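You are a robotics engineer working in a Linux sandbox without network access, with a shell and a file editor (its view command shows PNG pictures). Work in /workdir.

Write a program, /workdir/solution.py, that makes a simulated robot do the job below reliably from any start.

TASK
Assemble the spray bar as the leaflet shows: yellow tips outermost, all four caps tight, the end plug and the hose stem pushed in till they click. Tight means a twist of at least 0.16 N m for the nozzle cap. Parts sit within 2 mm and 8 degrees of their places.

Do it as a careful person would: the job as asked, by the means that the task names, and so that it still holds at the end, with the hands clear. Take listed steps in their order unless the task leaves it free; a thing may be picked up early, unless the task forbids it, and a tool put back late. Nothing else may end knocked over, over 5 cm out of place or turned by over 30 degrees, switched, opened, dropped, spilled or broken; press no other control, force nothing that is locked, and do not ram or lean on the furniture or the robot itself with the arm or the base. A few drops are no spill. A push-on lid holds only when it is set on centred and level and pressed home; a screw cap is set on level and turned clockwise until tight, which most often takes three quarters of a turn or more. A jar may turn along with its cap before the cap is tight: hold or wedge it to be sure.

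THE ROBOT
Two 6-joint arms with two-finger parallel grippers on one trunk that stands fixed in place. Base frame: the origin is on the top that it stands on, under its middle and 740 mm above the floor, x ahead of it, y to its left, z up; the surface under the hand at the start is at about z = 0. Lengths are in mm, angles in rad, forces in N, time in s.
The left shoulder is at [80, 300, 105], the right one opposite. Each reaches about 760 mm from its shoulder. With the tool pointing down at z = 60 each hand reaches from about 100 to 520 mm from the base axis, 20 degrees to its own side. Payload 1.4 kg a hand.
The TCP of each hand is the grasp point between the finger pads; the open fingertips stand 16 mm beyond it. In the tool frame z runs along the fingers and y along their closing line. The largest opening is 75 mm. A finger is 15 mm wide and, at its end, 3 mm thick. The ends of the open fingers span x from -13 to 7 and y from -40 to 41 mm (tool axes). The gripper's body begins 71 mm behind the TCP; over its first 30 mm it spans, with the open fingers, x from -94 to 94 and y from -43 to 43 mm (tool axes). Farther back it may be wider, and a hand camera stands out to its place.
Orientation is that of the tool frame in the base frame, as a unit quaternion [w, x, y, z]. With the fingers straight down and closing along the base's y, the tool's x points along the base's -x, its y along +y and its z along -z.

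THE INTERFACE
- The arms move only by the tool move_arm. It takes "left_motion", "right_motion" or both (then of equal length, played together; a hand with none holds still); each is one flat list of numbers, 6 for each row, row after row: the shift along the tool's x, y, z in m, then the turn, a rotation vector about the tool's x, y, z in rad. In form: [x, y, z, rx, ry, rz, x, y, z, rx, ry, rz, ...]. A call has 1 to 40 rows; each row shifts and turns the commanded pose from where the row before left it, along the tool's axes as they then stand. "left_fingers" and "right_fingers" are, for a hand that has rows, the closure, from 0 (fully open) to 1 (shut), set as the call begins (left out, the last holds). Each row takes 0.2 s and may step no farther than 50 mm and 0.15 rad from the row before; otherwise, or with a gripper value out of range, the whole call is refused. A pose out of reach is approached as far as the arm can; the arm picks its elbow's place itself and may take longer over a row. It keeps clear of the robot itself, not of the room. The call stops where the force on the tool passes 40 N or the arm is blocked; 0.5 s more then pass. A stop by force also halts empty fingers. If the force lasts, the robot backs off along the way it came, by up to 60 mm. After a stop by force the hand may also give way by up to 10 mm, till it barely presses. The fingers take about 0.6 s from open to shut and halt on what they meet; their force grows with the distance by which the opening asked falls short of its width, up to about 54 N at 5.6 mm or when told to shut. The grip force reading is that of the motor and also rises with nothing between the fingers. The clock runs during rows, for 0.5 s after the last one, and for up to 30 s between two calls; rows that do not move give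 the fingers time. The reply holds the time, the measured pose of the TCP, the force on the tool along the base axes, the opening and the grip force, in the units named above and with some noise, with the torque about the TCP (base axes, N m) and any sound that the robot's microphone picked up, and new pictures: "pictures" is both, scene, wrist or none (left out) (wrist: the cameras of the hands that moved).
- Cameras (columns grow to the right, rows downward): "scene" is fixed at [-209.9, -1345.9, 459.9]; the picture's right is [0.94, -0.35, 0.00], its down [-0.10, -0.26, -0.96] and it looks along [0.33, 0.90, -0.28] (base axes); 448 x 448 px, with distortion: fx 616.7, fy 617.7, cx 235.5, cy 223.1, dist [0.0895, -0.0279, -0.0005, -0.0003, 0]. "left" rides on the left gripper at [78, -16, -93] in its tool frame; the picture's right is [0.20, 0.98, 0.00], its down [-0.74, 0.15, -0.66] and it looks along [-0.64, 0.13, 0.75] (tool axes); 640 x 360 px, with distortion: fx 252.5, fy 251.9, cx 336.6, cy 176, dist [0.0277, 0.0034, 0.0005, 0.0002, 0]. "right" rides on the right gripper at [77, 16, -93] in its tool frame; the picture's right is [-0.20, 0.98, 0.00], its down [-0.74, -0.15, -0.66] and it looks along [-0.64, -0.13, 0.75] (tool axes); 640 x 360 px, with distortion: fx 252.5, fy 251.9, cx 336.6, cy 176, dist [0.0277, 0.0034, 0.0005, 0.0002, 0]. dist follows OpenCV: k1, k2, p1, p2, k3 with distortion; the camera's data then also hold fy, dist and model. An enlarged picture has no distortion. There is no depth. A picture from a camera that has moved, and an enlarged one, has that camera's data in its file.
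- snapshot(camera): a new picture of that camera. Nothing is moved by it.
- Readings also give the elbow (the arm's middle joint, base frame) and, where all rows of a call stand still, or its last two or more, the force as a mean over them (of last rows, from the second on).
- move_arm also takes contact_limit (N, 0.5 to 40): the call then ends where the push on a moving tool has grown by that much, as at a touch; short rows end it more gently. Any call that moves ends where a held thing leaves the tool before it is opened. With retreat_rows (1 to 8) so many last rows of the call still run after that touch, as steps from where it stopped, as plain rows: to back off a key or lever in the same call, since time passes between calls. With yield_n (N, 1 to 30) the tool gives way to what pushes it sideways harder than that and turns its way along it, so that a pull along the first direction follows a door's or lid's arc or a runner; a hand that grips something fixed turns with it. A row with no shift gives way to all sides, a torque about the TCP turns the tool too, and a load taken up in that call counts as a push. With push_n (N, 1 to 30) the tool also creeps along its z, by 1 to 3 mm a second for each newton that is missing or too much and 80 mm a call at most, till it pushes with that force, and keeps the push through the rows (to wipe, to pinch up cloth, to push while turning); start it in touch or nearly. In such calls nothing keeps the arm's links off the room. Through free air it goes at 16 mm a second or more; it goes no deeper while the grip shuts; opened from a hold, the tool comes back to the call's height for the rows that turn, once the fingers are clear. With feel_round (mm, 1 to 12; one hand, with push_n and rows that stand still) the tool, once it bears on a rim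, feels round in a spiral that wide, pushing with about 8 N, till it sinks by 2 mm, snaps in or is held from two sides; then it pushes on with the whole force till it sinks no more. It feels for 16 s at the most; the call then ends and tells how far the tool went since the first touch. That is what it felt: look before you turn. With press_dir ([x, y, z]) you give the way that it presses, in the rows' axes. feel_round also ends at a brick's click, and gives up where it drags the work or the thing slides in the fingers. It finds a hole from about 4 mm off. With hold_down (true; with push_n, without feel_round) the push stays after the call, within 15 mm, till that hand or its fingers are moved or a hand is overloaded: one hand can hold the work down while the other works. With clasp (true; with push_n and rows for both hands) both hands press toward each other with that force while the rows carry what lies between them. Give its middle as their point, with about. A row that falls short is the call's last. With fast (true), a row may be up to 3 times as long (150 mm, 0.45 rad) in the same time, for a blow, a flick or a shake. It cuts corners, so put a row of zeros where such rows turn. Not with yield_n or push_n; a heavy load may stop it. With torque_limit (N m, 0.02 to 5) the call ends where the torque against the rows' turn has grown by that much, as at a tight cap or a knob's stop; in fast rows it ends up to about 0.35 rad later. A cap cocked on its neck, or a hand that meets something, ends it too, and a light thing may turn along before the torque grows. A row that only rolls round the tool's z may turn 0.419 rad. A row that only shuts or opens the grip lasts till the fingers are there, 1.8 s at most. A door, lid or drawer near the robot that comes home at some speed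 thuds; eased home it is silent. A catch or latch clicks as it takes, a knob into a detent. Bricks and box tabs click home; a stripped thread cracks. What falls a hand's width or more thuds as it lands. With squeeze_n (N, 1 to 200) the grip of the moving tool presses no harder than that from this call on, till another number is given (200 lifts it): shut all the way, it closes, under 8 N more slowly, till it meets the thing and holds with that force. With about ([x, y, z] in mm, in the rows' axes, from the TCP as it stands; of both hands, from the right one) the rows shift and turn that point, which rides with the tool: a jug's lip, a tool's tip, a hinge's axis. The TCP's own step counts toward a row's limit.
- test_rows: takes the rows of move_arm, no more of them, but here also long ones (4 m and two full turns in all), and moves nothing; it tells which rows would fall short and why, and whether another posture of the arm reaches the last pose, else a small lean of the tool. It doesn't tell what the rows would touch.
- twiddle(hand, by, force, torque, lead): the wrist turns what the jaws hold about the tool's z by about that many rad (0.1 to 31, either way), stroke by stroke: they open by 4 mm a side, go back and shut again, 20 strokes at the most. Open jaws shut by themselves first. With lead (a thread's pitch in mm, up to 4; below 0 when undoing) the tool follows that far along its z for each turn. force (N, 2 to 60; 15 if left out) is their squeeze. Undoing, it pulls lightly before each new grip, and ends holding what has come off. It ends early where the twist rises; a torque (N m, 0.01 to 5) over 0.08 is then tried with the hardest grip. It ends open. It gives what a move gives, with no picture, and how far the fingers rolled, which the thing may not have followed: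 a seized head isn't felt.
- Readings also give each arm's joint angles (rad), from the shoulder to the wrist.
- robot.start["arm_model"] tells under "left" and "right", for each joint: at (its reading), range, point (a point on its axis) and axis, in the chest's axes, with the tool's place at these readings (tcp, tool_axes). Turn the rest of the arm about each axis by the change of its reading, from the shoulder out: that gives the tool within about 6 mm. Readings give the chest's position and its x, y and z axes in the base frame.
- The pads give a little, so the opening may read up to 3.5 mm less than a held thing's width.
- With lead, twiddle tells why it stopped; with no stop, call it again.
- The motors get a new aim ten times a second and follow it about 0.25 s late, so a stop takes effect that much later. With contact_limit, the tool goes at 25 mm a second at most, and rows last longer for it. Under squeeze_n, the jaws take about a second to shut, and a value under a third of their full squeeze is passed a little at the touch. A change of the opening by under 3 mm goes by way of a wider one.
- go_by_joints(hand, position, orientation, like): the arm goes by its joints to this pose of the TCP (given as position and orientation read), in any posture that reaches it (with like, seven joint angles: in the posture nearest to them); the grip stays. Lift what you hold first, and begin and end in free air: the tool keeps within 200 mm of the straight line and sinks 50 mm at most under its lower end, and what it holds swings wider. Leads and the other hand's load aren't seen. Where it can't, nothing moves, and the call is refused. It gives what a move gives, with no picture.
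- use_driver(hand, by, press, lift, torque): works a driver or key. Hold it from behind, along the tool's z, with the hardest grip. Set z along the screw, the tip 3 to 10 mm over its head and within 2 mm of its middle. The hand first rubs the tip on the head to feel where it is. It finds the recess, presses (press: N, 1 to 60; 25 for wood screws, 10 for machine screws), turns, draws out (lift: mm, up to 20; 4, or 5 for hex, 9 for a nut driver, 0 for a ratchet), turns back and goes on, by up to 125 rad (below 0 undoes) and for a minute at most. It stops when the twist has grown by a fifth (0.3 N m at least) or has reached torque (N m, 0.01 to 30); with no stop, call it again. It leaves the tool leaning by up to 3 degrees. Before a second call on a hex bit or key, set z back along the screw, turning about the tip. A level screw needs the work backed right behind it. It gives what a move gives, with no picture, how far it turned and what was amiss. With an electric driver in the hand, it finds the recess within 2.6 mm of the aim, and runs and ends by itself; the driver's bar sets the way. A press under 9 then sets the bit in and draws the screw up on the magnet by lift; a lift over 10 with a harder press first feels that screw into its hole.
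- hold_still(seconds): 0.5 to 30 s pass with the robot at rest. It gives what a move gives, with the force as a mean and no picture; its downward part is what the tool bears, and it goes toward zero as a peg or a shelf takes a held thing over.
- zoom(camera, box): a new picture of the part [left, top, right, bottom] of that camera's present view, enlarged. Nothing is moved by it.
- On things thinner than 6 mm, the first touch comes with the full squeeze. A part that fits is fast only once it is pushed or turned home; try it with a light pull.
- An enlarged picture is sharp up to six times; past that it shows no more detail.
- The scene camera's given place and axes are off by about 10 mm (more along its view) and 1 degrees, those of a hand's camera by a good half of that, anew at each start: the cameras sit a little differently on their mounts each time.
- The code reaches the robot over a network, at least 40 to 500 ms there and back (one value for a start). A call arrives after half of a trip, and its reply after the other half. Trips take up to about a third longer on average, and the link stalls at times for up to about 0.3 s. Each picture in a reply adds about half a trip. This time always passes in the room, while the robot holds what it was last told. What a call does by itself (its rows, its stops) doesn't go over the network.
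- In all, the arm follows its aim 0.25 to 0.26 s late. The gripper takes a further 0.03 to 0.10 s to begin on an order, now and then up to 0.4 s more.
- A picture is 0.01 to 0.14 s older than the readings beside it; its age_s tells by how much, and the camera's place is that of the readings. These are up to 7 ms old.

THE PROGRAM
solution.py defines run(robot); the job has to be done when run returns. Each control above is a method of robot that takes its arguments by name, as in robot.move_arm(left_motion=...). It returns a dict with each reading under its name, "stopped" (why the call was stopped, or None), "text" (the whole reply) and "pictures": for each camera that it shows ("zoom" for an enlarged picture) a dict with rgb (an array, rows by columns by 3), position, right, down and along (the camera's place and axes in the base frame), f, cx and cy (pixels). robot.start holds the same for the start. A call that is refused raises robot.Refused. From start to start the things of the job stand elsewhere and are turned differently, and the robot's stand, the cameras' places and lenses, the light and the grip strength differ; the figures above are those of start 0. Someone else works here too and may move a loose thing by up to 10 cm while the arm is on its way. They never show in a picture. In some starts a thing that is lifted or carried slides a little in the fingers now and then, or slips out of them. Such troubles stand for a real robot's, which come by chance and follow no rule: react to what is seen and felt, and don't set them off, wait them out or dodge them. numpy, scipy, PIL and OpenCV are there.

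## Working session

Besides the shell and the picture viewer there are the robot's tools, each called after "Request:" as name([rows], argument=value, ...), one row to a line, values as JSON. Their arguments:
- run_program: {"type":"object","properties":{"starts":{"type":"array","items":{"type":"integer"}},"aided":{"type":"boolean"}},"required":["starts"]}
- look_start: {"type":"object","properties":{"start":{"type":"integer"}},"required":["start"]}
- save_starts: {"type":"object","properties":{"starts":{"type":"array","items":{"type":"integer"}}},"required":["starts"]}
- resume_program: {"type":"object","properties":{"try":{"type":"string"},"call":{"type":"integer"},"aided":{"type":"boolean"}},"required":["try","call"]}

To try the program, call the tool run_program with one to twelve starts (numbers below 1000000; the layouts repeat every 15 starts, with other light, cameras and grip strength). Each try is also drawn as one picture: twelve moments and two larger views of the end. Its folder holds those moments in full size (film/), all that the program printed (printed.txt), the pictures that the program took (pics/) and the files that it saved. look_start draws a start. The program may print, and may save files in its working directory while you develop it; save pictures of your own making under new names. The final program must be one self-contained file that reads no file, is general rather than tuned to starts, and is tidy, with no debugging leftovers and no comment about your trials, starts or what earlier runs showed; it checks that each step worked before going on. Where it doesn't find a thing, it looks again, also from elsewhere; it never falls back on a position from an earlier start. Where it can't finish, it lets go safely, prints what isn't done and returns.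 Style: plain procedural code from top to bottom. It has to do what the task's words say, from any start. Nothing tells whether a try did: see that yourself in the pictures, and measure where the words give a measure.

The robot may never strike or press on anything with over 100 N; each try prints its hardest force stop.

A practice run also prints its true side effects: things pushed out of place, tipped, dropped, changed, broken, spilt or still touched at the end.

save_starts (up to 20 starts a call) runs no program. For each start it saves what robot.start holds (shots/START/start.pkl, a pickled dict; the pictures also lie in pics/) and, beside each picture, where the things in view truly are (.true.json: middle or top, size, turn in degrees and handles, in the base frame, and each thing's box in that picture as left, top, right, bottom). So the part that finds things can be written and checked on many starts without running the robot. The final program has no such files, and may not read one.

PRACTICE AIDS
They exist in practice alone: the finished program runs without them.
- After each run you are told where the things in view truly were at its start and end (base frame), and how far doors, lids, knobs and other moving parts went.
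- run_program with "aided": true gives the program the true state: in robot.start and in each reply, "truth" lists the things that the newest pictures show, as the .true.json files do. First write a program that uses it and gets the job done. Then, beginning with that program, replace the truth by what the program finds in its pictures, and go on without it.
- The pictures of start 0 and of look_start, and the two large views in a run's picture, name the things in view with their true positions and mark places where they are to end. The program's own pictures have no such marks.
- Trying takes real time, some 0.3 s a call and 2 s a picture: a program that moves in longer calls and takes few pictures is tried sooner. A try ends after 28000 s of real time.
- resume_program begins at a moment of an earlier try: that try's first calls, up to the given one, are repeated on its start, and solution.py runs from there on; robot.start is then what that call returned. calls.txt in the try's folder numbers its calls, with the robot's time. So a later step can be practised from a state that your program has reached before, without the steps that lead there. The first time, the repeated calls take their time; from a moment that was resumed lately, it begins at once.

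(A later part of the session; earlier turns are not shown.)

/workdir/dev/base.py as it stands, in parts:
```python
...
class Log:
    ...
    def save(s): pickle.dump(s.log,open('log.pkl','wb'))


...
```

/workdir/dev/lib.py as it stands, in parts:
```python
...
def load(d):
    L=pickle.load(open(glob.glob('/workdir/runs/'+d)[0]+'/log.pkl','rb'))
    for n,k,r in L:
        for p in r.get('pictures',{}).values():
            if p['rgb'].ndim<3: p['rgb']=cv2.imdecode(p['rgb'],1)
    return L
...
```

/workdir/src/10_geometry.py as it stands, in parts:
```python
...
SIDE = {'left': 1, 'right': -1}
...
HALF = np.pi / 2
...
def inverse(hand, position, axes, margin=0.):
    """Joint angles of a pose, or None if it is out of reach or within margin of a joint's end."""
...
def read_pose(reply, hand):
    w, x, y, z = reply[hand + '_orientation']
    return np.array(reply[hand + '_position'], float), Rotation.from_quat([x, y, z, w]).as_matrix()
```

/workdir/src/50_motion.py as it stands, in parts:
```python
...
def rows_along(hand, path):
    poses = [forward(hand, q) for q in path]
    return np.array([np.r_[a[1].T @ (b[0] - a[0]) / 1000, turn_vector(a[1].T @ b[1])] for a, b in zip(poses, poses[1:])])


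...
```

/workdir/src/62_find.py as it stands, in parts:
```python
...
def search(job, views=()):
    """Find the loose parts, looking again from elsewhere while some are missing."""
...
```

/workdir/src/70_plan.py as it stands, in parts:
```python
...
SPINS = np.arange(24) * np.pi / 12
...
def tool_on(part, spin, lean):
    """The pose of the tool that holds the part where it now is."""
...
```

```bash
cd /workdir && cat src/55_room.py src/60_survey.py; cat dev/logger.py dev/full.py dev/lib.py dev/build.sh
```

```text
# ---------------------------------------------------------------- keeping clear
# A solid is a box whose edges along z are rounded: middle, axes, half sizes, radius.

def block(origin, axes, x, y, z, radius=1.):
    low, high = np.array([x, y, z], float).T
    return origin + axes @ (low + high) / 2, axes, (high - low) / 2 - [radius, radius, 0], radius


def post(origin, axes, radius, low, high):
    return block(origin, axes, (-radius, radius), (-radius, radius), (low, high), radius)


def fixed_solids(job):
    """The table, the robot's pole and feet, the bar with its racks, and the leaflet."""
    zero, square = np.zeros(3), np.eye(3)
    solids = [block(zero, square, (-900, 900), (-1500, 1500), (-200, 0)), post(zero, square, 48, 0, 900)]
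    for hand in SIDE:
        foot = (arm_foot(hand) + job['errors'][hand][SHIFT]) * [1, 1, 0]
        solids += [block(foot, square, (-37, 37), (-101, 101), (-50, 4)), post(foot, square, 58, 0, 125)]
    bar = job['bar']
    solids += [block(*bar, (-31, 31), (-124, 124), (-50, 7)), block(*bar, (-12.5, 12.5), (-150, 150), (27.5, 52.5))]
    solids.append(post(bar[0] + 40 * UP, bar[1] @ rot_x(HALF), 11.2, -165.5, 165.5))
    solids += [post(bar[0] + bar[1] @ place, square, 12, -24, 0) for place in SOCKET_PLACES]
    for side, height in ((1, 28), (-1, 16)):
        solids += [block(*bar, (-22, 22), (78 * side - 6, 78 * side + 6), (0, 59)),
                   block(*bar, (-136, -104), (125 * side - 92, 125 * side + 92), (-50, height)),
                   block(*bar, (-132, -108), (125 * side - 114, 125 * side + 114), (-50, 5))]
    return solids + [block(*job['leaflet'], (-16, 150), (-226, 226), (-20, 345))]


def part_solids(part):
    if not part['known'] and (part['kind'] == 'cap' or not is_upright(part)):
        return [post(middle_of(part) * [1, 1, 0], np.eye(3), 21 if part['kind'] == 'cap' else 27, 0, 22)]
    solids = []
    for piece in SHAPE[part['kind']]:
        low, high = piece.min(0), piece.max(0)
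        radius = np.linalg.norm(piece[:, :2], axis=1).max()
        solids.append(block(part['position'], part['axes'], *zip(low, high)) if len(piece) == 8
                      else post(part['position'], part['axes'], radius, low[2], high[2]))
    return solids


def room(job, without=None):
    """All solids but those of one part, as arrays."""
    solids = fixed_solids(job) + [s for part in job['parts'] if part is not without for s in part_solids(part)]
    return [np.array(column) for column in zip(*solids)]


def distances(solids, points):
    middle, axes, half, radius = solids
    over = np.abs((points[None] - middle[:, None]) @ axes) - half[:, None]
    flat = np.hypot(np.maximum(over[..., 0], 0), np.maximum(over[..., 1], 0)) - radius[:, None]
    return np.hypot(np.maximum(flat, 0), np.maximum(over[..., 2], 0)) + np.minimum(np.maximum(flat, over[..., 2]), 0)


def clearance(solids, balls):
    """The least gap between the solids and these balls (x, y, z, radius)."""
    middle = balls[:, :3].mean(0)
    span = (np.linalg.norm(balls[:, :3] - middle, axis=1) + balls[:, 3]).max()
    near = distances(solids, middle[None])[:, 0] < span + 40
    return min(40., (distances([column[near] for column in solids], balls[:, :3]) - balls[:, 3]).min(initial=40.))


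def hidden_by(view, solids, point):
    """The mask of those solids that stand on the camera's side of a point."""
    rows, columns = view['rgb'].shape[:2]
    pixels, mask = np.mgrid[:rows, :columns].reshape(2, -1).T[:, ::-1], np.zeros(rows * columns, bool)
    gap = distances(solids, point + np.vstack([np.zeros(3), np.eye(3)]))
    in_front = (gap[:, 0] > 3) & (gap[:, 0] < 90) & ((gap[:, 1:] - gap[:, :1]) @ (view['place'] - point) < -gap[:, 0])
    for middle, axes, half, radius in zip(*(column[in_front] for column in solids)):
        rim = round_piece((radius + 1, -half[2] - 1), (radius + 1, half[2] + 1), sides=16, phase=np.pi / 16)
        corners = (rim + np.sign(rim) * half * [1, 1, 0]) @ axes.T + middle
        depth = (corners - view['place']) @ view['axes'][:, 2] - 15
        cuts = [a + (b - a) * da / (da - db) for a, da in zip(corners, depth) for b, db in zip(corners, depth) if da > 0 > db]
        if depth.max() > 0:
            mask |= inside_hull(hull_of(view, np.vstack([corners[depth > 0], *cuts]))[1], pixels, 0)
    return np.uint8(mask.reshape(rows, columns))


def view_past(job, hand, points, border, middle, without):
    """An enlarged view in which is marked what known things hide of the one with that middle."""
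    view = close_up(job, hand, points, border)
    solids = room(dict(job, parts=[part for part in job['parts'] if part['known']]), without)
    view['hidden'] = hidden_by(view, solids, middle)
    return view


def finger_balls():
    balls = []
    for z in (16, 12, 7, 1, -6, -13, -23, -34, -46, -58):
        front, thick = (np.interp(-z, [-cut[0] for cut in FINGER], [cut[k] for cut in FINGER]) for k in (1, 3))
        back = np.interp(-z, (-16, 12.9, 71), (-6.3, -30, -92))
        spare = max(0., -z) / 12
        for x in np.linspace(back, front, int((front - back) / (4 + 2 * spare)) + 2):
            balls += [(x, 0, z, spare), (x, np.interp(x, (back, front), (min(thick, 8), thick)), z, spare)]
    return np.array(balls)


FINGER_BALLS = finger_balls()
BODY_BALLS = np.array([(x, y, -80, 24) for x in (-76, -40, -4) for y in (-42, 0, 42)]
                      + [(-44, 0, -120, 38), (-44, 0, -166, 40), (20, 0, -112, 18), (52, 0, -112, 18)], float)


def hand_balls(hand, opening, held=None):
    """The hand, and what it holds, as balls in the tool's frame."""
    finger = FINGER_BALLS + [0, opening / 2, 0, 0]
    balls = [finger, finger * [1, -1, 1, 1], BODY_BALLS, [(86, -16 * SIDE[hand], -102, 27)]]
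    if held:
        steps = np.arange(4, LENGTH[held['kind']], 7)[:, None]
        position, axes = held['in hand']
        balls.append(np.c_[position + steps * axes[:, 2], np.full(len(steps), 21. if held['kind'] == 'cap' else 11.)])
    return np.vstack(balls)


def arm_clearance(job, solids, hand, q, balls):
    """The least gap round an arm at the joint angles q."""
    errors = job['errors'][hand]
    position, axes = true_hand(hand, errors, q)
    _, elbow, wrist, neck, _, _ = arm_chain(hand, q + errors[:6])
    across = rot_z(q[0]) @ rot_y(q[1] + q[2] + q[3])[:, 0]
    links = np.array([neck - 70 * across, neck, wrist, (2 * wrist + elbow) / 3, (wrist + 2 * elbow) / 3])
    return clearance(solids, np.vstack([np.c_[balls[:, :3] @ axes.T + position, balls[:, 3]],
                                        np.c_[links + errors[SHIFT], np.full(len(links), 42.)]]))


# Shoulder, elbow and wrist angles that carry the hand high over the table.
DETOURS = ((0.2, 1.35, 1.45), (-0.3, 1.7, 1.45), (-0.9, 2.3, 1.45), (0.4, 1.0, 1.2))


def way_clearance(job, solids, hand, stops, balls):
    path = [q for a, b in zip(stops, stops[1:]) for q in np.linspace(a, b, int(np.abs(b - a).max() / 0.04) + 2)[1:]]
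    return min(arm_clearance(job, solids, hand, q, balls) for q in path)


def way_to(job, hand, goal, opening):
    """Joint angles that lead to the goal clear of everything, directly or else over the top."""
    held, start = job['held'][hand], joints_now(job, hand)
    solids, balls = room(job, held), hand_balls(hand, opening, held)
    wanted = min(22., min(arm_clearance(job, solids, hand, q, balls) for q in (start, goal)) - 2)
    ways = [[start, goal]]
    for detour in DETOURS:
        first, last = (np.r_[q[0], detour, HALF, q[5]] for q in (start, goal))
        ways += [[start, (first + last) / 2, goal], [start, last, goal], [start, first, goal], [start, first, last, goal]]
    best = (-np.inf, None)
    for stops in ways:
        best = max(best, (way_clearance(job, solids, hand, stops, balls), stops), key=lambda pair: pair[0])
        if best[0] >= wanted:
            break
    stops = best[1]
    return [start] + [q for a, b in zip(stops, stops[1:]) for q in sweep(hand, a, b)[1:]]


# ---------------------------------------------------------------- survey
# Joint angles of the right arm; the left arm takes their mirror images, half a round later.

RAISED = np.array([0, 0.2, 1.35, 1.45, HALF, 0])
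PARKED = np.array([-0.7, -0.3, 1.7, 1.45, HALF, 0])
ROUND = np.array([(-1.57, -0.23, 1.69, 1.42, 1.43, 1.23), (-1.41, -0.27, 1.56, 1.38, 1.3, 1.79),
                  (-1.5, -0.1, 1.6, 1.48, 0.97, 1.7), (-0.94, -0.22, 1.58, 1.21, 1.21, 1.6),
                  (-0.95, -0.1, 1.6, 1.48, 0.97, 1.7), (-0.7, -0.31, 1.64, 1.46, 1.15, 1.),
                  (-0.4, -0.1, 1.6, 1.48, 0.97, 1.7), (0.1, -0.1, 1.6, 1.48, 0.97, 1.7),
                  (0.55, -0.1, 1.6, 1.48, 0.97, 1.7), (0.95, -0.35, 1.9, 1.48, 1.12, 1.5),
                  (0.9, -0.35, 1.95, 1.45, 1.57, 0.5), (0.6, 0.1, 1.6, 1.35, 1.57, 0.),
                  (0.5, 0.35, 1.35, 1.25, 1.77, -0.8), (0.9, 0.1, 1.6, 1.3, 2.17, -1.7),
                  (0.4, 0.1, 1.6, 1.3, 2.17, -1.7), (-0.2, -0.3, 1.9, 1.45, 2.12, -1.6),
                  (-0.7, -0.3, 1.9, 1.45, 2.12, -1.6), (-0.3, 0., 1.6, 1.4, 1.57, 0.)])


def sided(hand, q):
    return q if hand == 'right' else mirrored(q)


def swing_both(job, goals, pictures='none'):
    count = max(len(sweep(hand, joints_now(job, hand), q)) for hand, q in goals.items()) - 1
    paths = {hand: sweep(hand, joints_now(job, hand), q, count) for hand, q in goals.items()}
    return play(job, paths, 3, pictures, left_fingers=0., right_fingers=0.)


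def look_round(job):
    """Wide views of the whole table; each round takes them from slightly other places."""
    shifted = ROUND + [(0., -0.18, 0.15)[job['rounds'] % 3], 0, 0, 0, 0, 0]
    job['rounds'] += 1
    views = []
    swing_both(job, {hand: RAISED for hand in SIDE})
    for right, left in zip(shifted, np.roll(shifted, len(ROUND) // 2, 0)):
        pictures = swing_both(job, {'right': right, 'left': mirrored(left)}, 'wrist').get('pictures', {})
        views += [view_of(job, hand, pictures[hand]) for hand in SIDE if hand in pictures]
    swing_both(job, {hand: sided(hand, PARKED) for hand in SIDE})
    return views


def calibrate(job, views):
    spots = [spot for view in views for spot in spots_of(view)]
    job['errors'] = rough_errors(views, spots)
    settle_views(job['errors'], views)
    job['marks'] = [mark_of(group) for group in gather(spots) if len(group) > 1]
    adjust(job, 3)
    for hand in SIDE:
        measure_mount(job, hand, views)
        own = [view for view in views if view['hand'] == hand]
        job['lens'][hand] = dict({key: own[0][key] for key in ('f', 'centre', 'dist')},
                                 white=np.median([view['white'] for view in own], 0))
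    adjust(job, 6)
    settle_views(job['errors'], views)



import pickle, traceback, time
np.set_printoptions(precision=1, suppress=True, linewidth=250, legacy='1.25')
class Log:
    def __init__(s,robot): s.r=robot; s.log=[('start',{},robot.start)]; s.start=robot.start; s.Refused=robot.Refused; s.truth=robot.start.get('truth',[])
    def __getattr__(s,n):
        f=getattr(s.r,n)
        def g(**k):
            r=f(**k); keep=dict(r)
            if 'pictures' in r: keep['pictures']={c:dict(p,rgb=cv2.imencode('.jpg',p['rgb'],[cv2.IMWRITE_JPEG_QUALITY,97,cv2.IMWRITE_JPEG_SAMPLING_FACTOR,cv2.IMWRITE_JPEG_SAMPLING_FACTOR_444])[1]) for c,p in r['pictures'].items()}
            if r.get('truth'): s.truth=r['truth']
            s.log.append((n,k,keep))
            ex=[l for l in r['text'].split('\n') if n=='move_arm' and not l.startswith(('left_','right_','left joints','right joints','chest','time_s'))]
            if ex: note('   >>',[l[:130] for l in ex])
            return r
        return g
def slim(job): return {k:v for k,v in job.items() if k not in ('robot','reply','views')}
def truth_near(job,p):
    T=[t for t in job['robot'].truth if norm(np.array(t['centre'])-p)<35]
    return [(t['name'][-6:],[round(c) for c in t['centre']],t['tilt']) for t in T]
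def main(job): assemble(job); report(job)
def run(robot):
    robot=Log(robot); JOB[0]=dict(robot=robot); job=new_job(robot); JOB[0]=job
    try: main(job)
    except Exception: print(traceback.format_exc()[-1200:])
    finally:
        pickle.dump(robot.log,open('log.pkl','wb')); pickle.dump(slim(job),open('job.pkl','wb')); pickle.dump(FITS,open('fits.pkl','wb'))
SHOWN=[0]; JOB=[None]; FITS=[]
def note(*a): open('notes.txt','a').write('%d '%(len(JOB[0]['robot'].log)-1)+' '.join(str(x) for x in a)+'\n')
def show(view,name,fits,hiding=()):
    im=np.ascontiguousarray(np.clip(view['rgb']**0.8*255,0,255).astype(np.uint8)); t=''
    if 'hidden' in view: cv2.drawContours(im,cv2.findContours(view['hidden'],cv2.RETR_LIST,cv2.CHAIN_APPROX_SIMPLE)[0],-1,(0,255,255),1)
    for layers,fit in fits or []:
        t+=' %.2f'%fit['match']
        for k,(sh,col,lo,hi) in enumerate(layers):
            p,_=outline(view,sh,fit['position'],fit['axes'],list(hiding)+[q for l in layers[k+1:] for q in placed(l[0],fit['position'],fit['axes'])]); p=p[(p[:,2]>=lo)&(p[:,2]<=hi)]
            for u in project(view,p@fit['axes'].T+fit['position']): cv2.circle(im,tuple(np.round(u*8).astype(int).tolist()),12,(255,0,255),-1,cv2.LINE_AA,3)
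    n=len(JOB[0]['robot'].log)-1
    FITS.append(dict(i=n,name=name,colours=[l[1] for l in fits[0][0]] if fits else None,fit=fits[0][1] if fits else None,hiding=[np.float32(h) for h in hiding],place=view['place'],axes=view['axes'],
                     hidden=cv2.imencode('.png',view['hidden'])[1] if 'hidden' in view else None))
    cv2.putText(im,'%d %s%s'%(n,name,t),(5,25),0,0.9,(255,0,255),2); SHOWN[0]+=1
    cv2.imwrite('dbg_%03d_%03d_%s.jpg'%(SHOWN[0],n,name),im[...,::-1],[cv2.IMWRITE_JPEG_QUALITY,80])

import glob,pickle,sys,time
sys.path.insert(0,'/workdir/dev')
for f in sorted(glob.glob('/workdir/src/*.py')): exec(compile(open(f).read(),f,'exec'))
from mont import mont
np.set_printoptions(precision=2, suppress=True, linewidth=170)
def note(*a): pass
def show(*a): pass
def truth_near(*a): pass
def load(d):
    L=pickle.load(open(glob.glob('/workdir/runs/'+d)[0]+'/log.pkl','rb'))
    for n,k,r in L:
        for p in r.get('pictures',{}).values():
            if p['rgb'].ndim<3: p['rgb']=cv2.imdecode(p['rgb'],1)
    return L
def rawview(p,white=None):
    rgb=p['rgb']; white=white_of(rgb) if white is None else white
    return dict(rgb=rgb.astype(np.float32)*np.float32(0.6/white),white=white,place=np.array(p['position'],float),axes=Rotation.from_matrix(np.array([p['right'],p['down'],p['along']],float).T).as_matrix(),
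        f=np.array([p['f'],p.get('fy',p['f'])],float),centre=np.array([p['cx'],p['cy']],float),dist=np.array(p.get('dist',np.zeros(5)),float),cache={})
def img(v): return np.ascontiguousarray(np.clip(v['rgb']*255,0,255).astype(np.uint8))
def draw(im,v,shape,p,R,col=(255,0,255),hiding=(),k=1):
    pts,_=outline(v,shape,p,R,hiding)
    for u in project(v,pts@R.T+p): cv2.circle(im,tuple(np.round(((u+.5)*k-.5)*8).astype(int)),8,col,-1,cv2.LINE_AA,3)
    return im
def frame(axis,spin=0.):
    z=unit(axis); x=np.cross([0,1.,0],z) if abs(z[2])>0.9 else np.cross(UP,z); x=unit(x)
    return np.c_[x,np.cross(z,x),z]@rot_z(spin)
def views(L):
    out=[]; wh={}
    for i,(n,k,r) in enumerate(L):
        for c,p in r.get('pictures',{}).items():
            h=k['camera'] if c=='zoom' else c
            if h=='scene': continue
            v=rawview(p,wh.get(h) if c=='zoom' else None); wh[h]=v['white']
            R=v['axes']@camera_axes(h).T; v['qcam']=inverse(h,v['place']-R@CAMERA_PLACE[h],R,-0.05)
            if c!='zoom': v['qtool']=inverse(h,*read_pose(r,h),-0.05)
            v.update(hand=h,i=i,zoom=c=='zoom',truth=r.get('truth'),p=p); out.append(v)
    return out
def truths(L):
    T={}
    for n,k,r in L:
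        for t in r.get('truth',[]): T[tuple(t['centre'])]=t
    return list(T.values())
def survey_views(s):
    L=load(f'00[78]_start{s}'); V=[v for v in views(L) if not v['zoom'] and v['qcam'] is not None and v['i']<=19]
    for v in V: v['q']=v['qcam']; v['slopes']=camera_slopes(v['hand'],v['q'])
    return L,V
def mosaic(V,z,xs,ys):
    G=np.stack(np.meshgrid(xs,ys,indexing='ij')+[np.full((len(xs),len(ys)),z)],-1) if False else np.dstack([*np.meshgrid(xs,ys,indexing='ij'),np.full((len(xs),len(ys)),float(z))])
    S=[]
    for h in SIDE:
        W=[v for v in V if v['hand']==h]; fm=cv2.dilate((np.percentile([v['rgb'].mean(2) for v in W],80,axis=0)<0.42).astype(np.uint8),np.ones((9,9)))
        for v in W:
            u=project(v,G).astype(np.float32); im=cv2.remap(v['rgb'],u[...,0],u[...,1],cv2.INTER_LINEAR)
            d=G-v['place']; ok=in_picture(v,u)&(cv2.remap(fm,u[...,0],u[...,1],cv2.INTER_NEAREST)==0)&((d@v['axes'][:,2])>30)&(-d[...,2]/np.linalg.norm(d,axis=2)>0.6)
            im[~ok]=np.nan; S.append(im)
    import warnings; warnings.simplefilter('ignore')
    return np.nan_to_num(np.nanmedian(S,0))
def mapped(s):
    L,V=survey_views(s); S=[x for v in V for x in spots_of(v)]
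    job=dict(errors=rough_errors(V,S),prior={h:(np.zeros(len(ERROR_SD)),ERROR_SD.copy()) for h in SIDE}); settle_views(job['errors'],V)
    job['marks']=[mark_of(g) for g in gather(S) if len(g)>1]
    adjust(job,3); job['m']=[measure_mount(job,h,V) for h in SIDE]; adjust(job,6); settle_views(job['errors'],V)
    return L,V,job
def loadjob(d,idx=None):
    L=load(d); job=pickle.load(open(glob.glob('/workdir/runs/'+d)[0]+'/job.pkl','rb')); V=[]
    job.setdefault('mount',{h:(CAMERA_PLACE[h],camera_axes(h)) for h in SIDE}); job.setdefault('misses',[]); job.setdefault('refused',{h:[] for h in SIDE})
    for i,(n,k,r) in enumerate(L):
        if idx is not None and i not in idx: continue
        for c,p in r.get('pictures',{}).items():
            h=k['camera'] if c=='zoom' else c
            if h=='scene': continue
            v=view_of(job,h,p,job['lens'][h]['white'] if c=='zoom' else None); v.update(i=i,zoom=c=='zoom'); V.append(v)
    return L,V,job
def label(im,t): cv2.putText(im,str(t),(5,22),0,0.7,(255,0,255),2); return im
def joint_fit(W,make,p0,pos,axes,free_sd,view_sd=0.3,iters=5,reach=3):
    """make(params)->layers; shared position + per-view shift"""
    from scipy.optimize import least_squares
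    p=np.array(p0,float); n=len(p); pos=np.array(pos,float); off=np.zeros((len(W),3))
    def sd(h,P):
        e=np.roll(h,-1,0)-h; l=np.linalg.norm(e,axis=1,keepdims=True); k=l[:,0]>1e-6; nn=np.c_[e[:,1],-e[:,0]][k]/l[k]; return (P@nn.T-(h[k]*nn).sum(1)).max(1)
    for it in range(iters):
        Ed=[]
        for v,o in zip(W,off):
            sc=v['f'][0]/((pos-v['place'])@v['axes'][:,2]); e=[]
            for sh,col,lo,hi in make(p):
                pt,nr=outline(v,sh,pos+o,axes); k=(pt[:,2]>=lo)&(pt[:,2]<=hi); pt,nr=pt[k],nr[k]
                if len(pt)==0: e.append(np.zeros((0,2))); continue
                u=project(v,pt@axes.T+pos+o); of,fl=find_edges(tint(v,col),u,nr,max(reach*0.55**it,0.6)*sc); k=fl>0.25*np.percentile(fl,70)
                e.append((u+nr*of[:,None])[k])
            Ed.append((sc,e))
        def res(x):
            out=[(x[:n]-p0)/free_sd,x[n+3:]/view_sd]; Ly=make(x[:n])
            for j,(v,(sc,e)) in enumerate(zip(W,Ed)):
                P=x[n:n+3]+x[n+3+3*j:n+6+3*j]
                for (sh,*_),ee in zip(Ly,e):
                    if len(ee): out.append(np.min([sd(hull_of(v,pc@axes.T+P)[1],ee) for pc in sh],0)/sc/0.1)
            return np.concatenate(out)
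        o=least_squares(res,np.r_[p,pos,off.ravel()],loss='soft_l1',f_scale=1.0+2*(it<2),max_nfev=8,diff_step=None); p=o.x[:n]; pos=o.x[n:n+3]; off=o.x[n+3:].reshape(-1,3)
    ims=[]
    for v,o_ in zip(W,off):
        im=img(v)
        for sh,*_ in make(p): draw(im,v,sh,pos+o_,axes)
        ims.append(im)
    return p,pos,off,ims,np.median(abs(o.fun))*0.1
def drawbox(im,v,c,R,lo,hi,col=(255,0,255),k=1):
    P=box_piece(*zip(lo,hi))@R.T+c
    for i in range(8):
        for j in (1,2,4):
            if not i&j:
                X=np.linspace(P[i],P[i|j],12)
                if ((X-v['place'])@v['axes'][:,2]).min()>20: cv2.polylines(im,[np.round(((project(v,X)+.5)*k-.5)*8).astype(np.int32)],False,col,1,cv2.LINE_AA,3)
#!/bin/bash
# usage: build.sh [experiment.py]
cd /workdir; cat src/*.py > solution.py
if [ -n "$1" ]; then cat dev/logger.py "$1" >> solution.py; fi
python -c "compile(open('/workdir/solution.py').read(),'s','exec')" && wc -l solution.py
```

```bash
cd /workdir && grep -n -E "PLAN black|REFUSED|examined|LOST" runs/019_start21/notes.txt | tail -60 | cut -c1-220; ls /tmp/*.pkl; cat dev/ed.py; cat /tmp/e.py | head -40
```

```text
219:306 PLAN black [ 38.  162.5   0. ] [0. 0. 1.] (2.8, 'left', 6.02, 0.15, 2, array([337.9,  81.5,  73.5])) 2.4
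220:308 REFUSED [ 36.4 163.   63.9] [-1.6 -0.5  2.6  1.   1.5 -1.4]
221:308 PLAN black [ 38.  162.5   0. ] [0. 0. 1.] (3.1, 'left', 2.88, 0.15, 2, array([337.9,  81.5,  73.5])) 3.0
222:310 REFUSED [ 39.6 162.1  63.9] [-1.8 -0.5  2.6  1.   1.8  1.5]
223:310 PLAN black [ 38.  162.5   0. ] [0. 0. 1.] (3.1, 'left', 5.76, 0.15, 2, array([337.9,  81.5,  73.5])) 2.7
224:312 REFUSED [ 36.6 163.4  63.9] [-1.6 -0.5  2.6  1.   1.5 -1.1]
225:312 PLAN black [ 38.  162.5   0. ] [0. 0. 1.] (3.1, 'left', 5.24, 0.3, 2, array([337.9,  81.5,  73.5])) 2.3
226:314 REFUSED [ 36.4 165.4  63.5] [-1.8 -0.6  2.6  0.9  1.4 -0.7]
227:314 PLAN black [ 38.  162.5   0. ] [0. 0. 1.] (3.3, 'left', 3.67, 0.3, 2, array([337.9,  81.5,  73.5])) 2.7
228:316 REFUSED [ 40.8 164.2  63.5] [-1.6 -0.6  2.6  0.9  1.9  0.9]
229:316 PLAN black [ 38.  162.5   0. ] [0. 0. 1.] (3.3, 'left', 2.88, 0.3, 2, array([337.9,  81.5,  73.5])) 2.7
230:318 REFUSED [ 41.1 161.7  63.5] [-1.6 -0.5  2.6  1.1  1.9  1.8]
231:318 PLAN black [ 38.  162.5   0. ] [0. 0. 1.] (3.3, 'left', 3.4, 0.3, 2, array([337.9,  81.5,  73.5])) 2.6
232:320 REFUSED [ 41.1 163.4  63.5] [-1.6 -0.5  2.6  1.   1.9  1.2]
233:320 PLAN black [ 38.  162.5   0. ] [0. 0. 1.] (3.6, 'left', 6.02, 0.45, 2, array([337.9,  81.5,  73.5])) 2.5
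234:322 REFUSED [ 33.4 163.8  62.9] [-2.  -0.5  2.6  1.1  1.2 -1.8]
235:322 PLAN black [ 38.  162.5   0. ] [0. 0. 1.] (3.6, 'left', 3.14, 0.0, 2, array([337.9,  81.5,  73.5])) 2.7
236:324 REFUSED [ 38.  162.5  64. ] [-2.  -0.4  2.6  1.   1.6  1.1]
237:324 PLAN black [ 38.  162.5   0. ] [0. 0. 1.] (3.7, 'left', 2.88, 0.45, 2, array([337.9,  81.5,  73.5])) 2.7
238:326 REFUSED [ 42.6 161.3  62.9] [-1.5 -0.4  2.5  1.1  2.   2. ]
239:326 PLAN black [ 38.  162.5   0. ] [0. 0. 1.] (4.2, 'left', 5.76, 0.45, 2, array([337.9,  81.5,  73.5])) 2.7
240:328 REFUSED [ 33.9 164.9  62.9] [-2.  -0.6  2.6  1.   1.2 -1.5]
241:328 PLAN black [ 38.  162.5   0. ] [0. 0. 1.] (4.2, 'left', 0.26, 0.15, 2, array([337.9,  81.5,  73.5])) 2.5
242:330 REFUSED [ 36.4 162.1  63.9] [-1.6 -0.5  2.6  1.1  1.5 -1.9]
243:330 PLAN black [ 38.  162.5   0. ] [0. 0. 1.] (4.2, 'left', 5.5, 0.0, 2, array([337.9,  81.5,  73.5])) 1.8
244:332 REFUSED [ 38.  162.5  64. ] [-1.5 -0.3  2.5  0.9  1.6 -0.7]
245:332 PLAN black [ 38.  162.5   0. ] [0. 0. 1.] (4.3, 'left', 6.02, 0.6, 2, array([337.9,  81.5,  73.5])) 2.6
246:334 REFUSED [ 32.  164.1  62.3] [-2.2 -0.4  2.6  1.1  1.  -2. ]
247:334 PLAN black [ 38.  162.5   0. ] [0. 0. 1.] (4.9, 'left', 5.76, 0.6, 2, array([337.9,  81.5,  73.5])) 2.5
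248:336 REFUSED [ 32.6 165.6  62.3] [-2.2 -0.5  2.6  1.1  1.  -1.7]
249:336 PLAN black [ 38.  162.5   0. ] [0. 0. 1.] (5.4, 'left', 3.4, 0.6, 2, array([337.9,  81.5,  73.5])) 2.3
250:338 REFUSED [ 44.  164.1  62.3] [-1.2 -0.5  2.6  1.   2.2  1.6]
251:338 PLAN black [ 38.  162.5   0. ] [0. 0. 1.] (5.8, 'left', 0.0, -0.2, 2, array([337.9,  81.5,  73.5])) 1.9
252:340 REFUSED [ 40.2 162.5  63.8] [-1.2 -0.4  2.6  1.   1.8 -1.2]
253:340 PLAN black [ 38.  162.5   0. ] [0. 0. 1.] (5.8, 'left', 6.02, -0.2, 2, array([337.9,  81.5,  73.5])) 2.1
254:342 REFUSED [ 40.1 162.   63.8] [-1.2 -0.3  2.5  1.   1.8 -1. ]
255:342 PLAN black [ 38.  162.5   0. ] [0. 0. 1.] (5.8, 'left', 3.4, -0.2, 2, array([337.9,  81.5,  73.5])) 1.7
256:344 REFUSED [ 35.9 162.   63.8] [-2.1 -0.2  2.5  1.   1.5  0.7]
257:344 PLAN black [ 38.  162.5   0. ] [0. 0. 1.] (5.9, 'left', 2.88, -0.2, 2, array([337.9,  81.5,  73.5])) 1.2
258:346 REFUSED [ 35.9 163.1  63.8] [-2.2 -0.4  2.6  1.   1.4  1.1]
259:346 PLAN black [ 38.  162.5   0. ] [0. 0. 1.] (6.0, 'left', 5.5, 0.45, 2, array([337.9,  81.5,  73.5])) 1.2
260:348 REFUSED [ 34.6 165.9  62.9] [-2.  -0.7  2.7  0.9  1.2 -1.2]
261:348 PLAN black [ 38.  162.5   0. ] [0. 0. 1.] (6.4, 'right', 5.76, -0.2, 1, array([338.1,   3.5,  73.5])) 1.0
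262:350 REFUSED [ 39.9 161.4  63.8] [1.5 0.6 1.4 1.  1.4 1.9]
263:350 PLAN black [ 38.  162.5   0. ] [0. 0. 1.] (6.5, 'right', 6.02, -0.2, 1, array([338.1,   3.5,  73.5])) 1.5
264:352 REFUSED [ 40.1 162.   63.8] [1.4 0.7 1.3 1.1 1.4 1.7]
265:352 PLAN black [ 38.  162.5   0. ] [0. 0. 1.] (6.7, 'right', 0.0, -0.2, 1, array([338.1,   3.5,  73.5])) 1.6
266:354 REFUSED [ 40.2 162.5  63.8] [1.4 0.8 1.1 1.2 1.4 1.4]
267:354 PLAN black [ 38.  162.5   0. ] [0. 0. 1.] (6.7, 'left', 2.62, -0.2, 2, array([337.9,  81.5,  73.5])) 1.4
268:356 REFUSED [ 36.1 163.6  63.8] [-2.3 -0.5  2.7  1.   1.4  1.3]
269:356 PLAN black [ 38.  162.5   0. ] [0. 0. 1.] (7.3, 'left', 0.26, -0.2, 2, array([337.9,  81.5,  73.5])) 1.3
270:358 REFUSED [ 40.1 163.1  63.8] [-1.1 -0.5  2.7  1.   1.8 -1.4]
271:358 PLAN black [ 38.  162.5   0. ] [0. 0. 1.] (8.5, 'right', 2.62, 0.6, 2, array([337.9,  81.5,  73.5])) 2.8
272:360 REFUSED [ 43.4 159.4  62.3] [ 1.5  0.6  1.5  0.7  1.  -1.1]
273:360 PLAN black [ 38.  162.5   0. ] [0. 0. 1.] (9.3, 'right', 2.88, 0.6, 2, array([337.9,  81.5,  73.5])) 4.2
274:362 REFUSED [ 44.  160.9  62.3] [ 1.5  0.7  1.3  1.   1.  -1.4]
275:362 PLAN black [ 38.  162.5   0. ] [0. 0. 1.] (12.7, 'right', 3.14, 0.6, 2, array([337.9,  81.5,  73.5])) 4.1
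276:364 REFUSED [ 44.2 162.5  62.3] [ 1.5  0.8  1.1  1.3  1.  -1.7]
277:364 PLAN black [ 38.  162.5   0. ] [0. 0. 1.] (13.0, 'left', 5.24, -0.2, 2, array([337.9,  81.5,  73.5])) 3.9
278:367  examined (array([ 35.7, 165.2,   2.7]), array([ 0., -0.,  1.]), 0.79) [('le cap', [37, 161, 11], 0)]
/tmp/D.pkl
/tmp/caps.pkl
/tmp/fing.pkl
/tmp/obs.pkl
def sub(p,a,b):
    p='/workdir/src/'+p; s=open(p).read(); assert s.count(a)==1,(p,a,s.count(a)); open(p,'w').write(s.replace(a,b))
def between(p,a,b,new):
    p='/workdir/src/'+p; s=open(p).read(); i=s.index(a); j=s.index(b,i) if b else len(s); open(p,'w').write(s[:i]+new+s[j:])

def run(robot):
    rng=np.random.default_rng(1); out=[]; hand='left'
    r=robot.start; p0,R0=read_pose(r,hand)
    n=0
    while n<900:
        p=np.array([rng.uniform(-60,230),rng.uniform(-60,520),rng.uniform(10,70)]); R=tool_axes(rng.uniform(-np.pi,np.pi),rng.choice([0.15,0.15,0.45,-0.2]))
        q=inverse(hand,p,R,0.02)
        if q is None: continue
        if min(norm(p[:2])-50,norm(p[:2]-[60,300])-50)<0 or min(norm(p[:2]),norm(p[:2]-[60,300]))>190: continue
        q0=inverse(hand,p0,R0,-1); qa=inverse(hand,p+[0,0,110],R,-0.1)
        if qa is None: qa=q
        mid=np.r_[qa[0],0.2,1.35,1.45,HALF,qa[5]]
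        path=list(np.linspace(q0,mid,7))+list(np.linspace(mid,qa,5))[1:]+[q]
        rows=rows_along(hand,path)
        try: t=robot.test_rows(left_motion=rows.ravel().tolist())['text']
        except robot.Refused as e: t='REFUSED '+str(e)
        out.append((p,R,q,t)); n+=1
        if n<7: print(p.round(),t[:400])
    pickle.dump(out,open('probe.pkl','wb'))
```

```bash
cd /workdir && cat > /tmp/e.py <<'EOF'
def run(robot):
    r=robot.start; out=[]
    for hand in SIDE:
        p0,R0=read_pose(r,hand); q0=inverse(hand,p0,R0,-1)
        part=dict(kind='cap',position=np.array([37.,161,0]),axes=np.eye(3))
        for lean in (-0.75,-0.6,-0.45,-0.3,-0.15,0,0.15,0.3,0.45,0.6,0.75,0.9):
            line=''
            for spin in SPINS:
                p,R=tool_on(part,spin,lean); q=inverse(hand,p,R,0.0); qa=inverse(hand,p+[0,0,45],R,0.0)
                if q is None or qa is None: line+=' '; continue
                mid=np.r_[qa[0],0.2,1.35,1.45,HALF,qa[5]] if hand=='left' else np.r_[qa[0]-0.4,0.2,1.35,1.45,HALF,qa[5]]
                path=list(np.linspace(q0,mid,7))+list(np.linspace(mid,qa,6))[1:]+[q]
                t=robot.test_rows(**{hand+'_motion':rows_along(hand,path).ravel().tolist()})['text']
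                out.append((hand,lean,spin,q,t))
                line+='x' if "robot's body" in t else 'o'
            print(hand,'%5.2f'%lean,line)
    for o in out[::25]: print(o[:3],o[4][:500])
    pickle.dump(out,open('probe.pkl','wb'))
EOF
dev/build.sh /tmp/e.py; sed -n 278,300p runs/019_start21/notes.txt | cut -c1-220; python - <<'EOF'
import json,glob
for f in sorted(glob.glob('/workdir/shots/*/pics/*scene*.true.json'))[:0]: print(f)
EOF
ls shots | head -30
```

```text
2068 solution.py
367  examined (array([ 35.7, 165.2,   2.7]), array([ 0., -0.,  1.]), 0.79) [('le cap', [37, 161, 11], 0)]
0
1
10
11
12
13
14
2
3
4
5
6
7
8
9
```

Request:
run_program(starts=[6])

```text
start 6: the program ran to its end; ended at 111 s after 293 calls; force stops 0; side effects: none; picture: runs/020_start6/film.png
truly, at the start (base frame, mm): tip filter middle [419.0, -106.0, 15.0], turned 148.0 degrees; spray tip middle [204.0, -364.0, 11.0], turned 69.0 degrees; tip filter middle [150.0, 107.0, 15.0], turned 124.0 degrees; spray tip middle [406.0, 121.0, 11.0], turned -1.0 degrees; tip filter middle [460.0, 37.0, 15.0], turned -18.0 degrees; spray tip middle [277.0, -23.0, 11.0], turned -126.0 degrees; tip filter middle [111.0, 33.0, 15.0], turned 120.0 degrees; spray tip middle [128.0, -116.0, 11.0], turned -129.0 degrees; nozzle cap middle [418.0, 232.0, 11.0], turned -88.0 degrees; nozzle cap middle [37.0, 161.0, 11.0], turned -170.0 degrees; nozzle cap middle [126.0, -47.0, 11.0], turned -26.0 degrees; end plug middle [480.0, 319.0, 10.0], turned -128.0 degrees; hose stem middle [449.0, -228.0, 10.0], turned 169.0 degrees; spray bar leaflet middle [595.0, 68.0, 133.0], turned -91.0 degrees; clogged screen middle [410.0, -640.0, 25.0], turned -90.0 degrees
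truly, at the end (base frame, mm): tip filter middle [419.0, -106.0, 15.0], turned 148.0 degrees; spray tip middle [204.0, -364.0, 11.0], turned 69.0 degrees; tip filter middle [150.0, 107.0, 15.0], turned 124.0 degrees; spray tip middle [406.0, 121.0, 11.0], turned -1.0 degrees; tip filter middle [460.0, 37.0, 15.0], turned -18.0 degrees; spray tip middle [277.0, -23.0, 11.0], turned -126.0 degrees; tip filter middle [111.0, 33.0, 15.0], turned 120.0 degrees; spray tip middle [128.0, -116.0, 11.0], turned -129.0 degrees; nozzle cap middle [418.0, 232.0, 11.0], turned -88.0 degrees; nozzle cap middle [37.0, 161.0, 11.0], turned -170.0 degrees; nozzle cap middle [126.0, -47.0, 11.0], turned -26.0 degrees; end plug middle [480.0, 319.0, 10.0], turned -128.0 degrees; hose stem middle [449.0, -228.0, 10.0], turned 169.0 degrees; spray bar leaflet middle [595.0, 68.0, 133.0], turned -91.0 degrees; clogged screen middle [410.0, -640.0, 25.0], turned -90.0 degrees
the arm would meet the robot's body; short by 32.0 mm and 0.105 rad; no clear posture reaches the last pose from here)
('left', -0.6, 3.4033920413889427) left hand would fall short: row 5, 6, 7, 8, 9, 10, 11, 12 (row 5: the arm would meet the robot's body; short by 74.0 mm and 0.279 rad; another posture of the arm reaches the last pose)
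('left', -0.45, 4.974188368183839) left hand would fall short: row 10, 11, 12 (row 10: the arm would meet the robot's body; short by 43.0 mm and 0.122 rad; no clear posture reaches the last pose from here; it does with the tool turned by [-0.244, -0.07, 0.0] rad about the base axes)
('left', -0.15, 0.0) left hand would fall short: row 11, 12 (row 11: the arm would meet the robot's body; short by 11.0 mm and 0.017 rad; no clear posture reaches the last pose from here)
('left', 0, 3.141592653589793) left hand would fall short: row 5, 6, 7, 8, 9, 10, 11, 12 (row 5: the arm would meet the robot's body; short by 13.0 mm and 0.052 rad; no clear posture reaches the last pose from here)
('left', 0.15, 5.497787143782138) left hand would fall short: row 7, 8, 9, 10, 11, 12 (row 7: the arm would meet the robot's body; short by 17.0 mm and 0.017 rad; no clear posture reaches the last pose from here)
('left', 0.45, 4.4505895925855405) left hand would fall short: row 6, 7, 8, 9, 10, 11, 12 (row 6: the arm would meet the robot's body; short by 10.0 mm and 0.035 rad; no clear posture reaches the last pose from here)
('left', 0.75, 4.974188368183839) left hand would fall short: row 5, 6, 7, 8, 9, 10, 11, 12 (row 5: the arm would meet the robot's body; short by 71.0 mm and 0.14 rad; no clear posture reaches the last pose from here)
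('right', -0.3, 3.665191429188092) every row is in reach
('right', 0.15, 2.356194490192345) right hand would fall short: row 11, 12 (row 11: the arm would meet the robot's body; short by 8.0 mm and 0.017 rad; no clear posture reaches the last pose from here)
('right', 0.45, 1.3089969389957472) right hand would fall short: row 11, 12 (row 11: the arm would meet the robot's body; short by 19.0 mm and 0.035 rad; no clear posture reaches the last pose from here; it does with the tool turned by [-0.07, -0.227, -0.122] rad about the base axes)
('right', 0.75, 1.5707963267948966) right hand would fall short: row 11, 12 (row 11: the arm would meet the robot's body; short by 26.0 mm and 0.087 rad; no clear posture reaches the last pose from here; it does with the tool turned by [0.0, 0.384, 0.349] rad about the base axes)
```

```bash
cd /workdir && head -24 runs/020_start6/printed.txt
```

```text
left -0.75 xxxxx       xxxxxxxxxxxx
left -0.60 xxxxxx     xxxxxxxxxxxxx
left -0.45 xxxxx     xxxxxxxxxxxxxx
left -0.30 xxxx    xxxxxxxxxxxxxxxx
left -0.15 xxx     xxxxxxxxxxxxxxxx
left  0.00 xxx      xxxxxxxxxxxxxxx
left  0.15 xx        xxxxxxxxxxxxxx
left  0.30 x         xxxxxxxxxxxxxx
left  0.45 x          xxxxxxxxxxxxx
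left  0.60             xxxxxxxxxxxx
left  0.75              xxxxxxxxxx 
left  0.90               xxx       
right -0.75 x            xx       xx
right -0.60 x            xx       xx
right -0.45 x            xx       xx
right -0.30 x           xxo       xx
right -0.15 x           xxo       xx
right  0.00 xx         xxxo        x
right  0.15 xxxxxoooxxxxxxx        x
right  0.30 xxxxoooxxxxxx           
right  0.45 xxxooxxxxxxxx           
right  0.60  xxxxxxoxxxxx           
right  0.75  xoxxxxxxxxxx           
right  0.90  xxxxxxxxxxx            
```

```bash
cd /workdir && python - <<'EOF'
import pickle,re,numpy as np
out=pickle.load(open('runs/020_start6/probe.pkl','rb'))
for hand in ('left','right'):
  for lean in sorted({o[1] for o in out}):
    line=['   .   ']*24
    for h,l,s,q,t in out:
        if h==hand and l==lean:
            k=int(round(s/np.pi*12)); m=re.search(r'\(row (\d+):',t)
            line[k]='  ok   ' if 'every row' in t else '%2s%s%3s '%(m.group(1),'N' if 'no clear' in t else 'A' if 'another' in t else '?',re.search(r'short by ([\d]+)',t).group(1))
    print(hand[0],'%5.2f'%lean,''.join(line))
EOF
python -c "
from PIL import Image
im=Image.open('/workdir/start0/pics/000_scene.png'); im.resize((1100,1100),Image.LANCZOS).save('/tmp/m.png')"
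```

```text
l -0.75 11N 32 11N 35 11N 28 11N 64 10N 33    .      .      .      .      .      .      .    5N117  5A 84  5A 53  5N 19  6N 82  6N 41  6N  4  9N 10 11N 10 11A  8 11N 16 11N 23 
l -0.60 11N 27 11N 23 11N 29 11N 63 10N 29 10N 41    .      .      .      .      .    4N  7  5N105  5A 74  5A 44  5N 11  6N 77  6N 39  6N  5  9N  6 12N 42 11N  4 11N 10 11N 20 
l -0.45 11N 20 11N 17 11N 31 11N 60 10N 17    .      .      .      .      .    4N 12  5N116  5N 89  5A 61  5A 33  6N104  6N 71  6N 38  6N  8 10N 43 12N 44 11N  4 11N 10 11N 18 
l -0.30 11N 15 11N 13 11N 29 11N 53    .      .      .      .    4N  5  5N132  5N116  5N 92  5N 69  5N 44  5A 19  6N 91  6N 63  6N 35  6N 12 10N 35 12N 44 11N  6 11N  9 11N 15 
l -0.15 11N 11 11N 11 11N 23    .      .      .      .      .    5N 64  5N 89  5N 82  5N 62  5N 43  5N 23  6A102  6N 77  6N 54  6N 34  6A 16  7A 18 12A 38 11N  6 11N  8 11N 10 
l  0.00 11N  8  9N 53 11N 16    .      .      .      .      .      .    5N  6  5N 27  5N 27  5N 13  6N 99  6A 78  6N 59  6N 42  6N 31  6N 22  6A  5  7N 12 11N  6 11N  8 11N  7 
l  0.15  7N 38  7N 36    .      .      .      .      .      .      .      .    6N 54  6N 68  6N 76  6N 65  6N 48  6N 35  6N 28  6N 25  6N 29  6A 24  7N 35  7N 17  6N 53  6N 54 
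l  0.30  6N 66    .      .      .      .      .      .      .      .      .    7N  9  8N 36  8N  6  6N 10  6N 10  6N  4  6N  6  6N 19  6N 41  6N 49  6N 29  6N 85  5N 13  6N 97 
l  0.45  5N  8    .      .      .      .      .      .      .      .      .      .   11N 16 11N 16 11N 11 12N 36 11N  4  8N 36  6N 10  6N 56  6N 75  6N 73  5N 56  5N 77  5N 16 
l  0.60    .      .      .      .      .      .      .      .      .      .      .      .   11N 20 11N 16 11N  3 11N 12 11N 50  8N 31  6N 78  5N  6  5N 26  5N127  5N132  5N 74 
l  0.75    .      .      .      .      .      .      .      .      .      .      .      .      .   11N 22 11N 16 11N  9 11N 56 10N 23  5N 15  5N 71  4N 29  4N 55  4N 25    .   
l  0.90    .      .      .      .      .      .      .      .      .      .      .      .      .      .   11N 25 11N 26 10N  5    .      .      .      .      .      .      .   
r -0.75 11N 16    .      .      .      .      .      .      .      .      .      .      .      .   10N 13 10N 16    .      .      .      .      .      .      .   11N 19 11N 18 
r -0.60 11N 15    .      .      .      .      .      .      .      .      .      .      .      .   11N 37 11N 33    .      .      .      .      .      .      .   11N 17 11N 17 
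r -0.45 11N 15    .      .      .      .      .      .      .      .      .      .      .      .   11N 17 11N 12    .      .      .      .      .      .      .   11N 16 11N 16 
r -0.30 11N 14    .      .      .      .      .      .      .      .      .      .      .   11N 12 11N 10   ok      .      .      .      .      .      .      .   11N 13 11N 14 
r -0.15 11N 10    .      .      .      .      .      .      .      .      .      .      .   11N 11 11N 10   ok      .      .      .      .      .      .      .   11N  8 11N 10 
r  0.00 11N  6 11N  8    .      .      .      .      .      .      .      .      .   11N  8 11N  9 11N  8   ok      .      .      .      .      .      .      .      .   11N  7 
r  0.15 11N  7 11N  6 12N 39 12N 25 12N  7   ok   12N 29 12N 35 11N  4 11N  8 11N 10 11N 10 11N 13 11N 11 12N 28    .      .      .      .      .      .      .      .   11N  7 
r  0.30 11N  8 11N  5 12N 38 12N 16   ok     ok     ok   12N 26 11N  3 11N 10 11N 14 11N 15 11N 16    .      .      .      .      .      .      .      .      .      .      .   
r  0.45 11N  9 11N  5 12N 34   ok     ok   11N 19 12N 25 12N 11 11N  3 11N 10 11N 16 11N 18 11N 19    .      .      .      .      .      .      .      .      .      .      .   
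r  0.60    .   11N  4 12N 25  9A 34  9A 14 10N 16 11N 12   ok   12N 45 11N 10 11N 18 11N 21 11N 21    .      .      .      .      .      .      .      .      .      .      .   
r  0.75    .   11N  7   ok    8N 29  9N 34 10N 27 11N 26 12N 14 12N 45 11N 11 11N 20 11N 25 11N 24    .      .      .      .      .      .      .      .      .      .      .   
r  0.90    .   11N 10 11N  7  7N 13  8N  3 10N 36 11N 39 12N 36 12A 45 11N 12 11N 21 11N 29    .      .      .      .      .      .      .      .      .      .      .      .   
```

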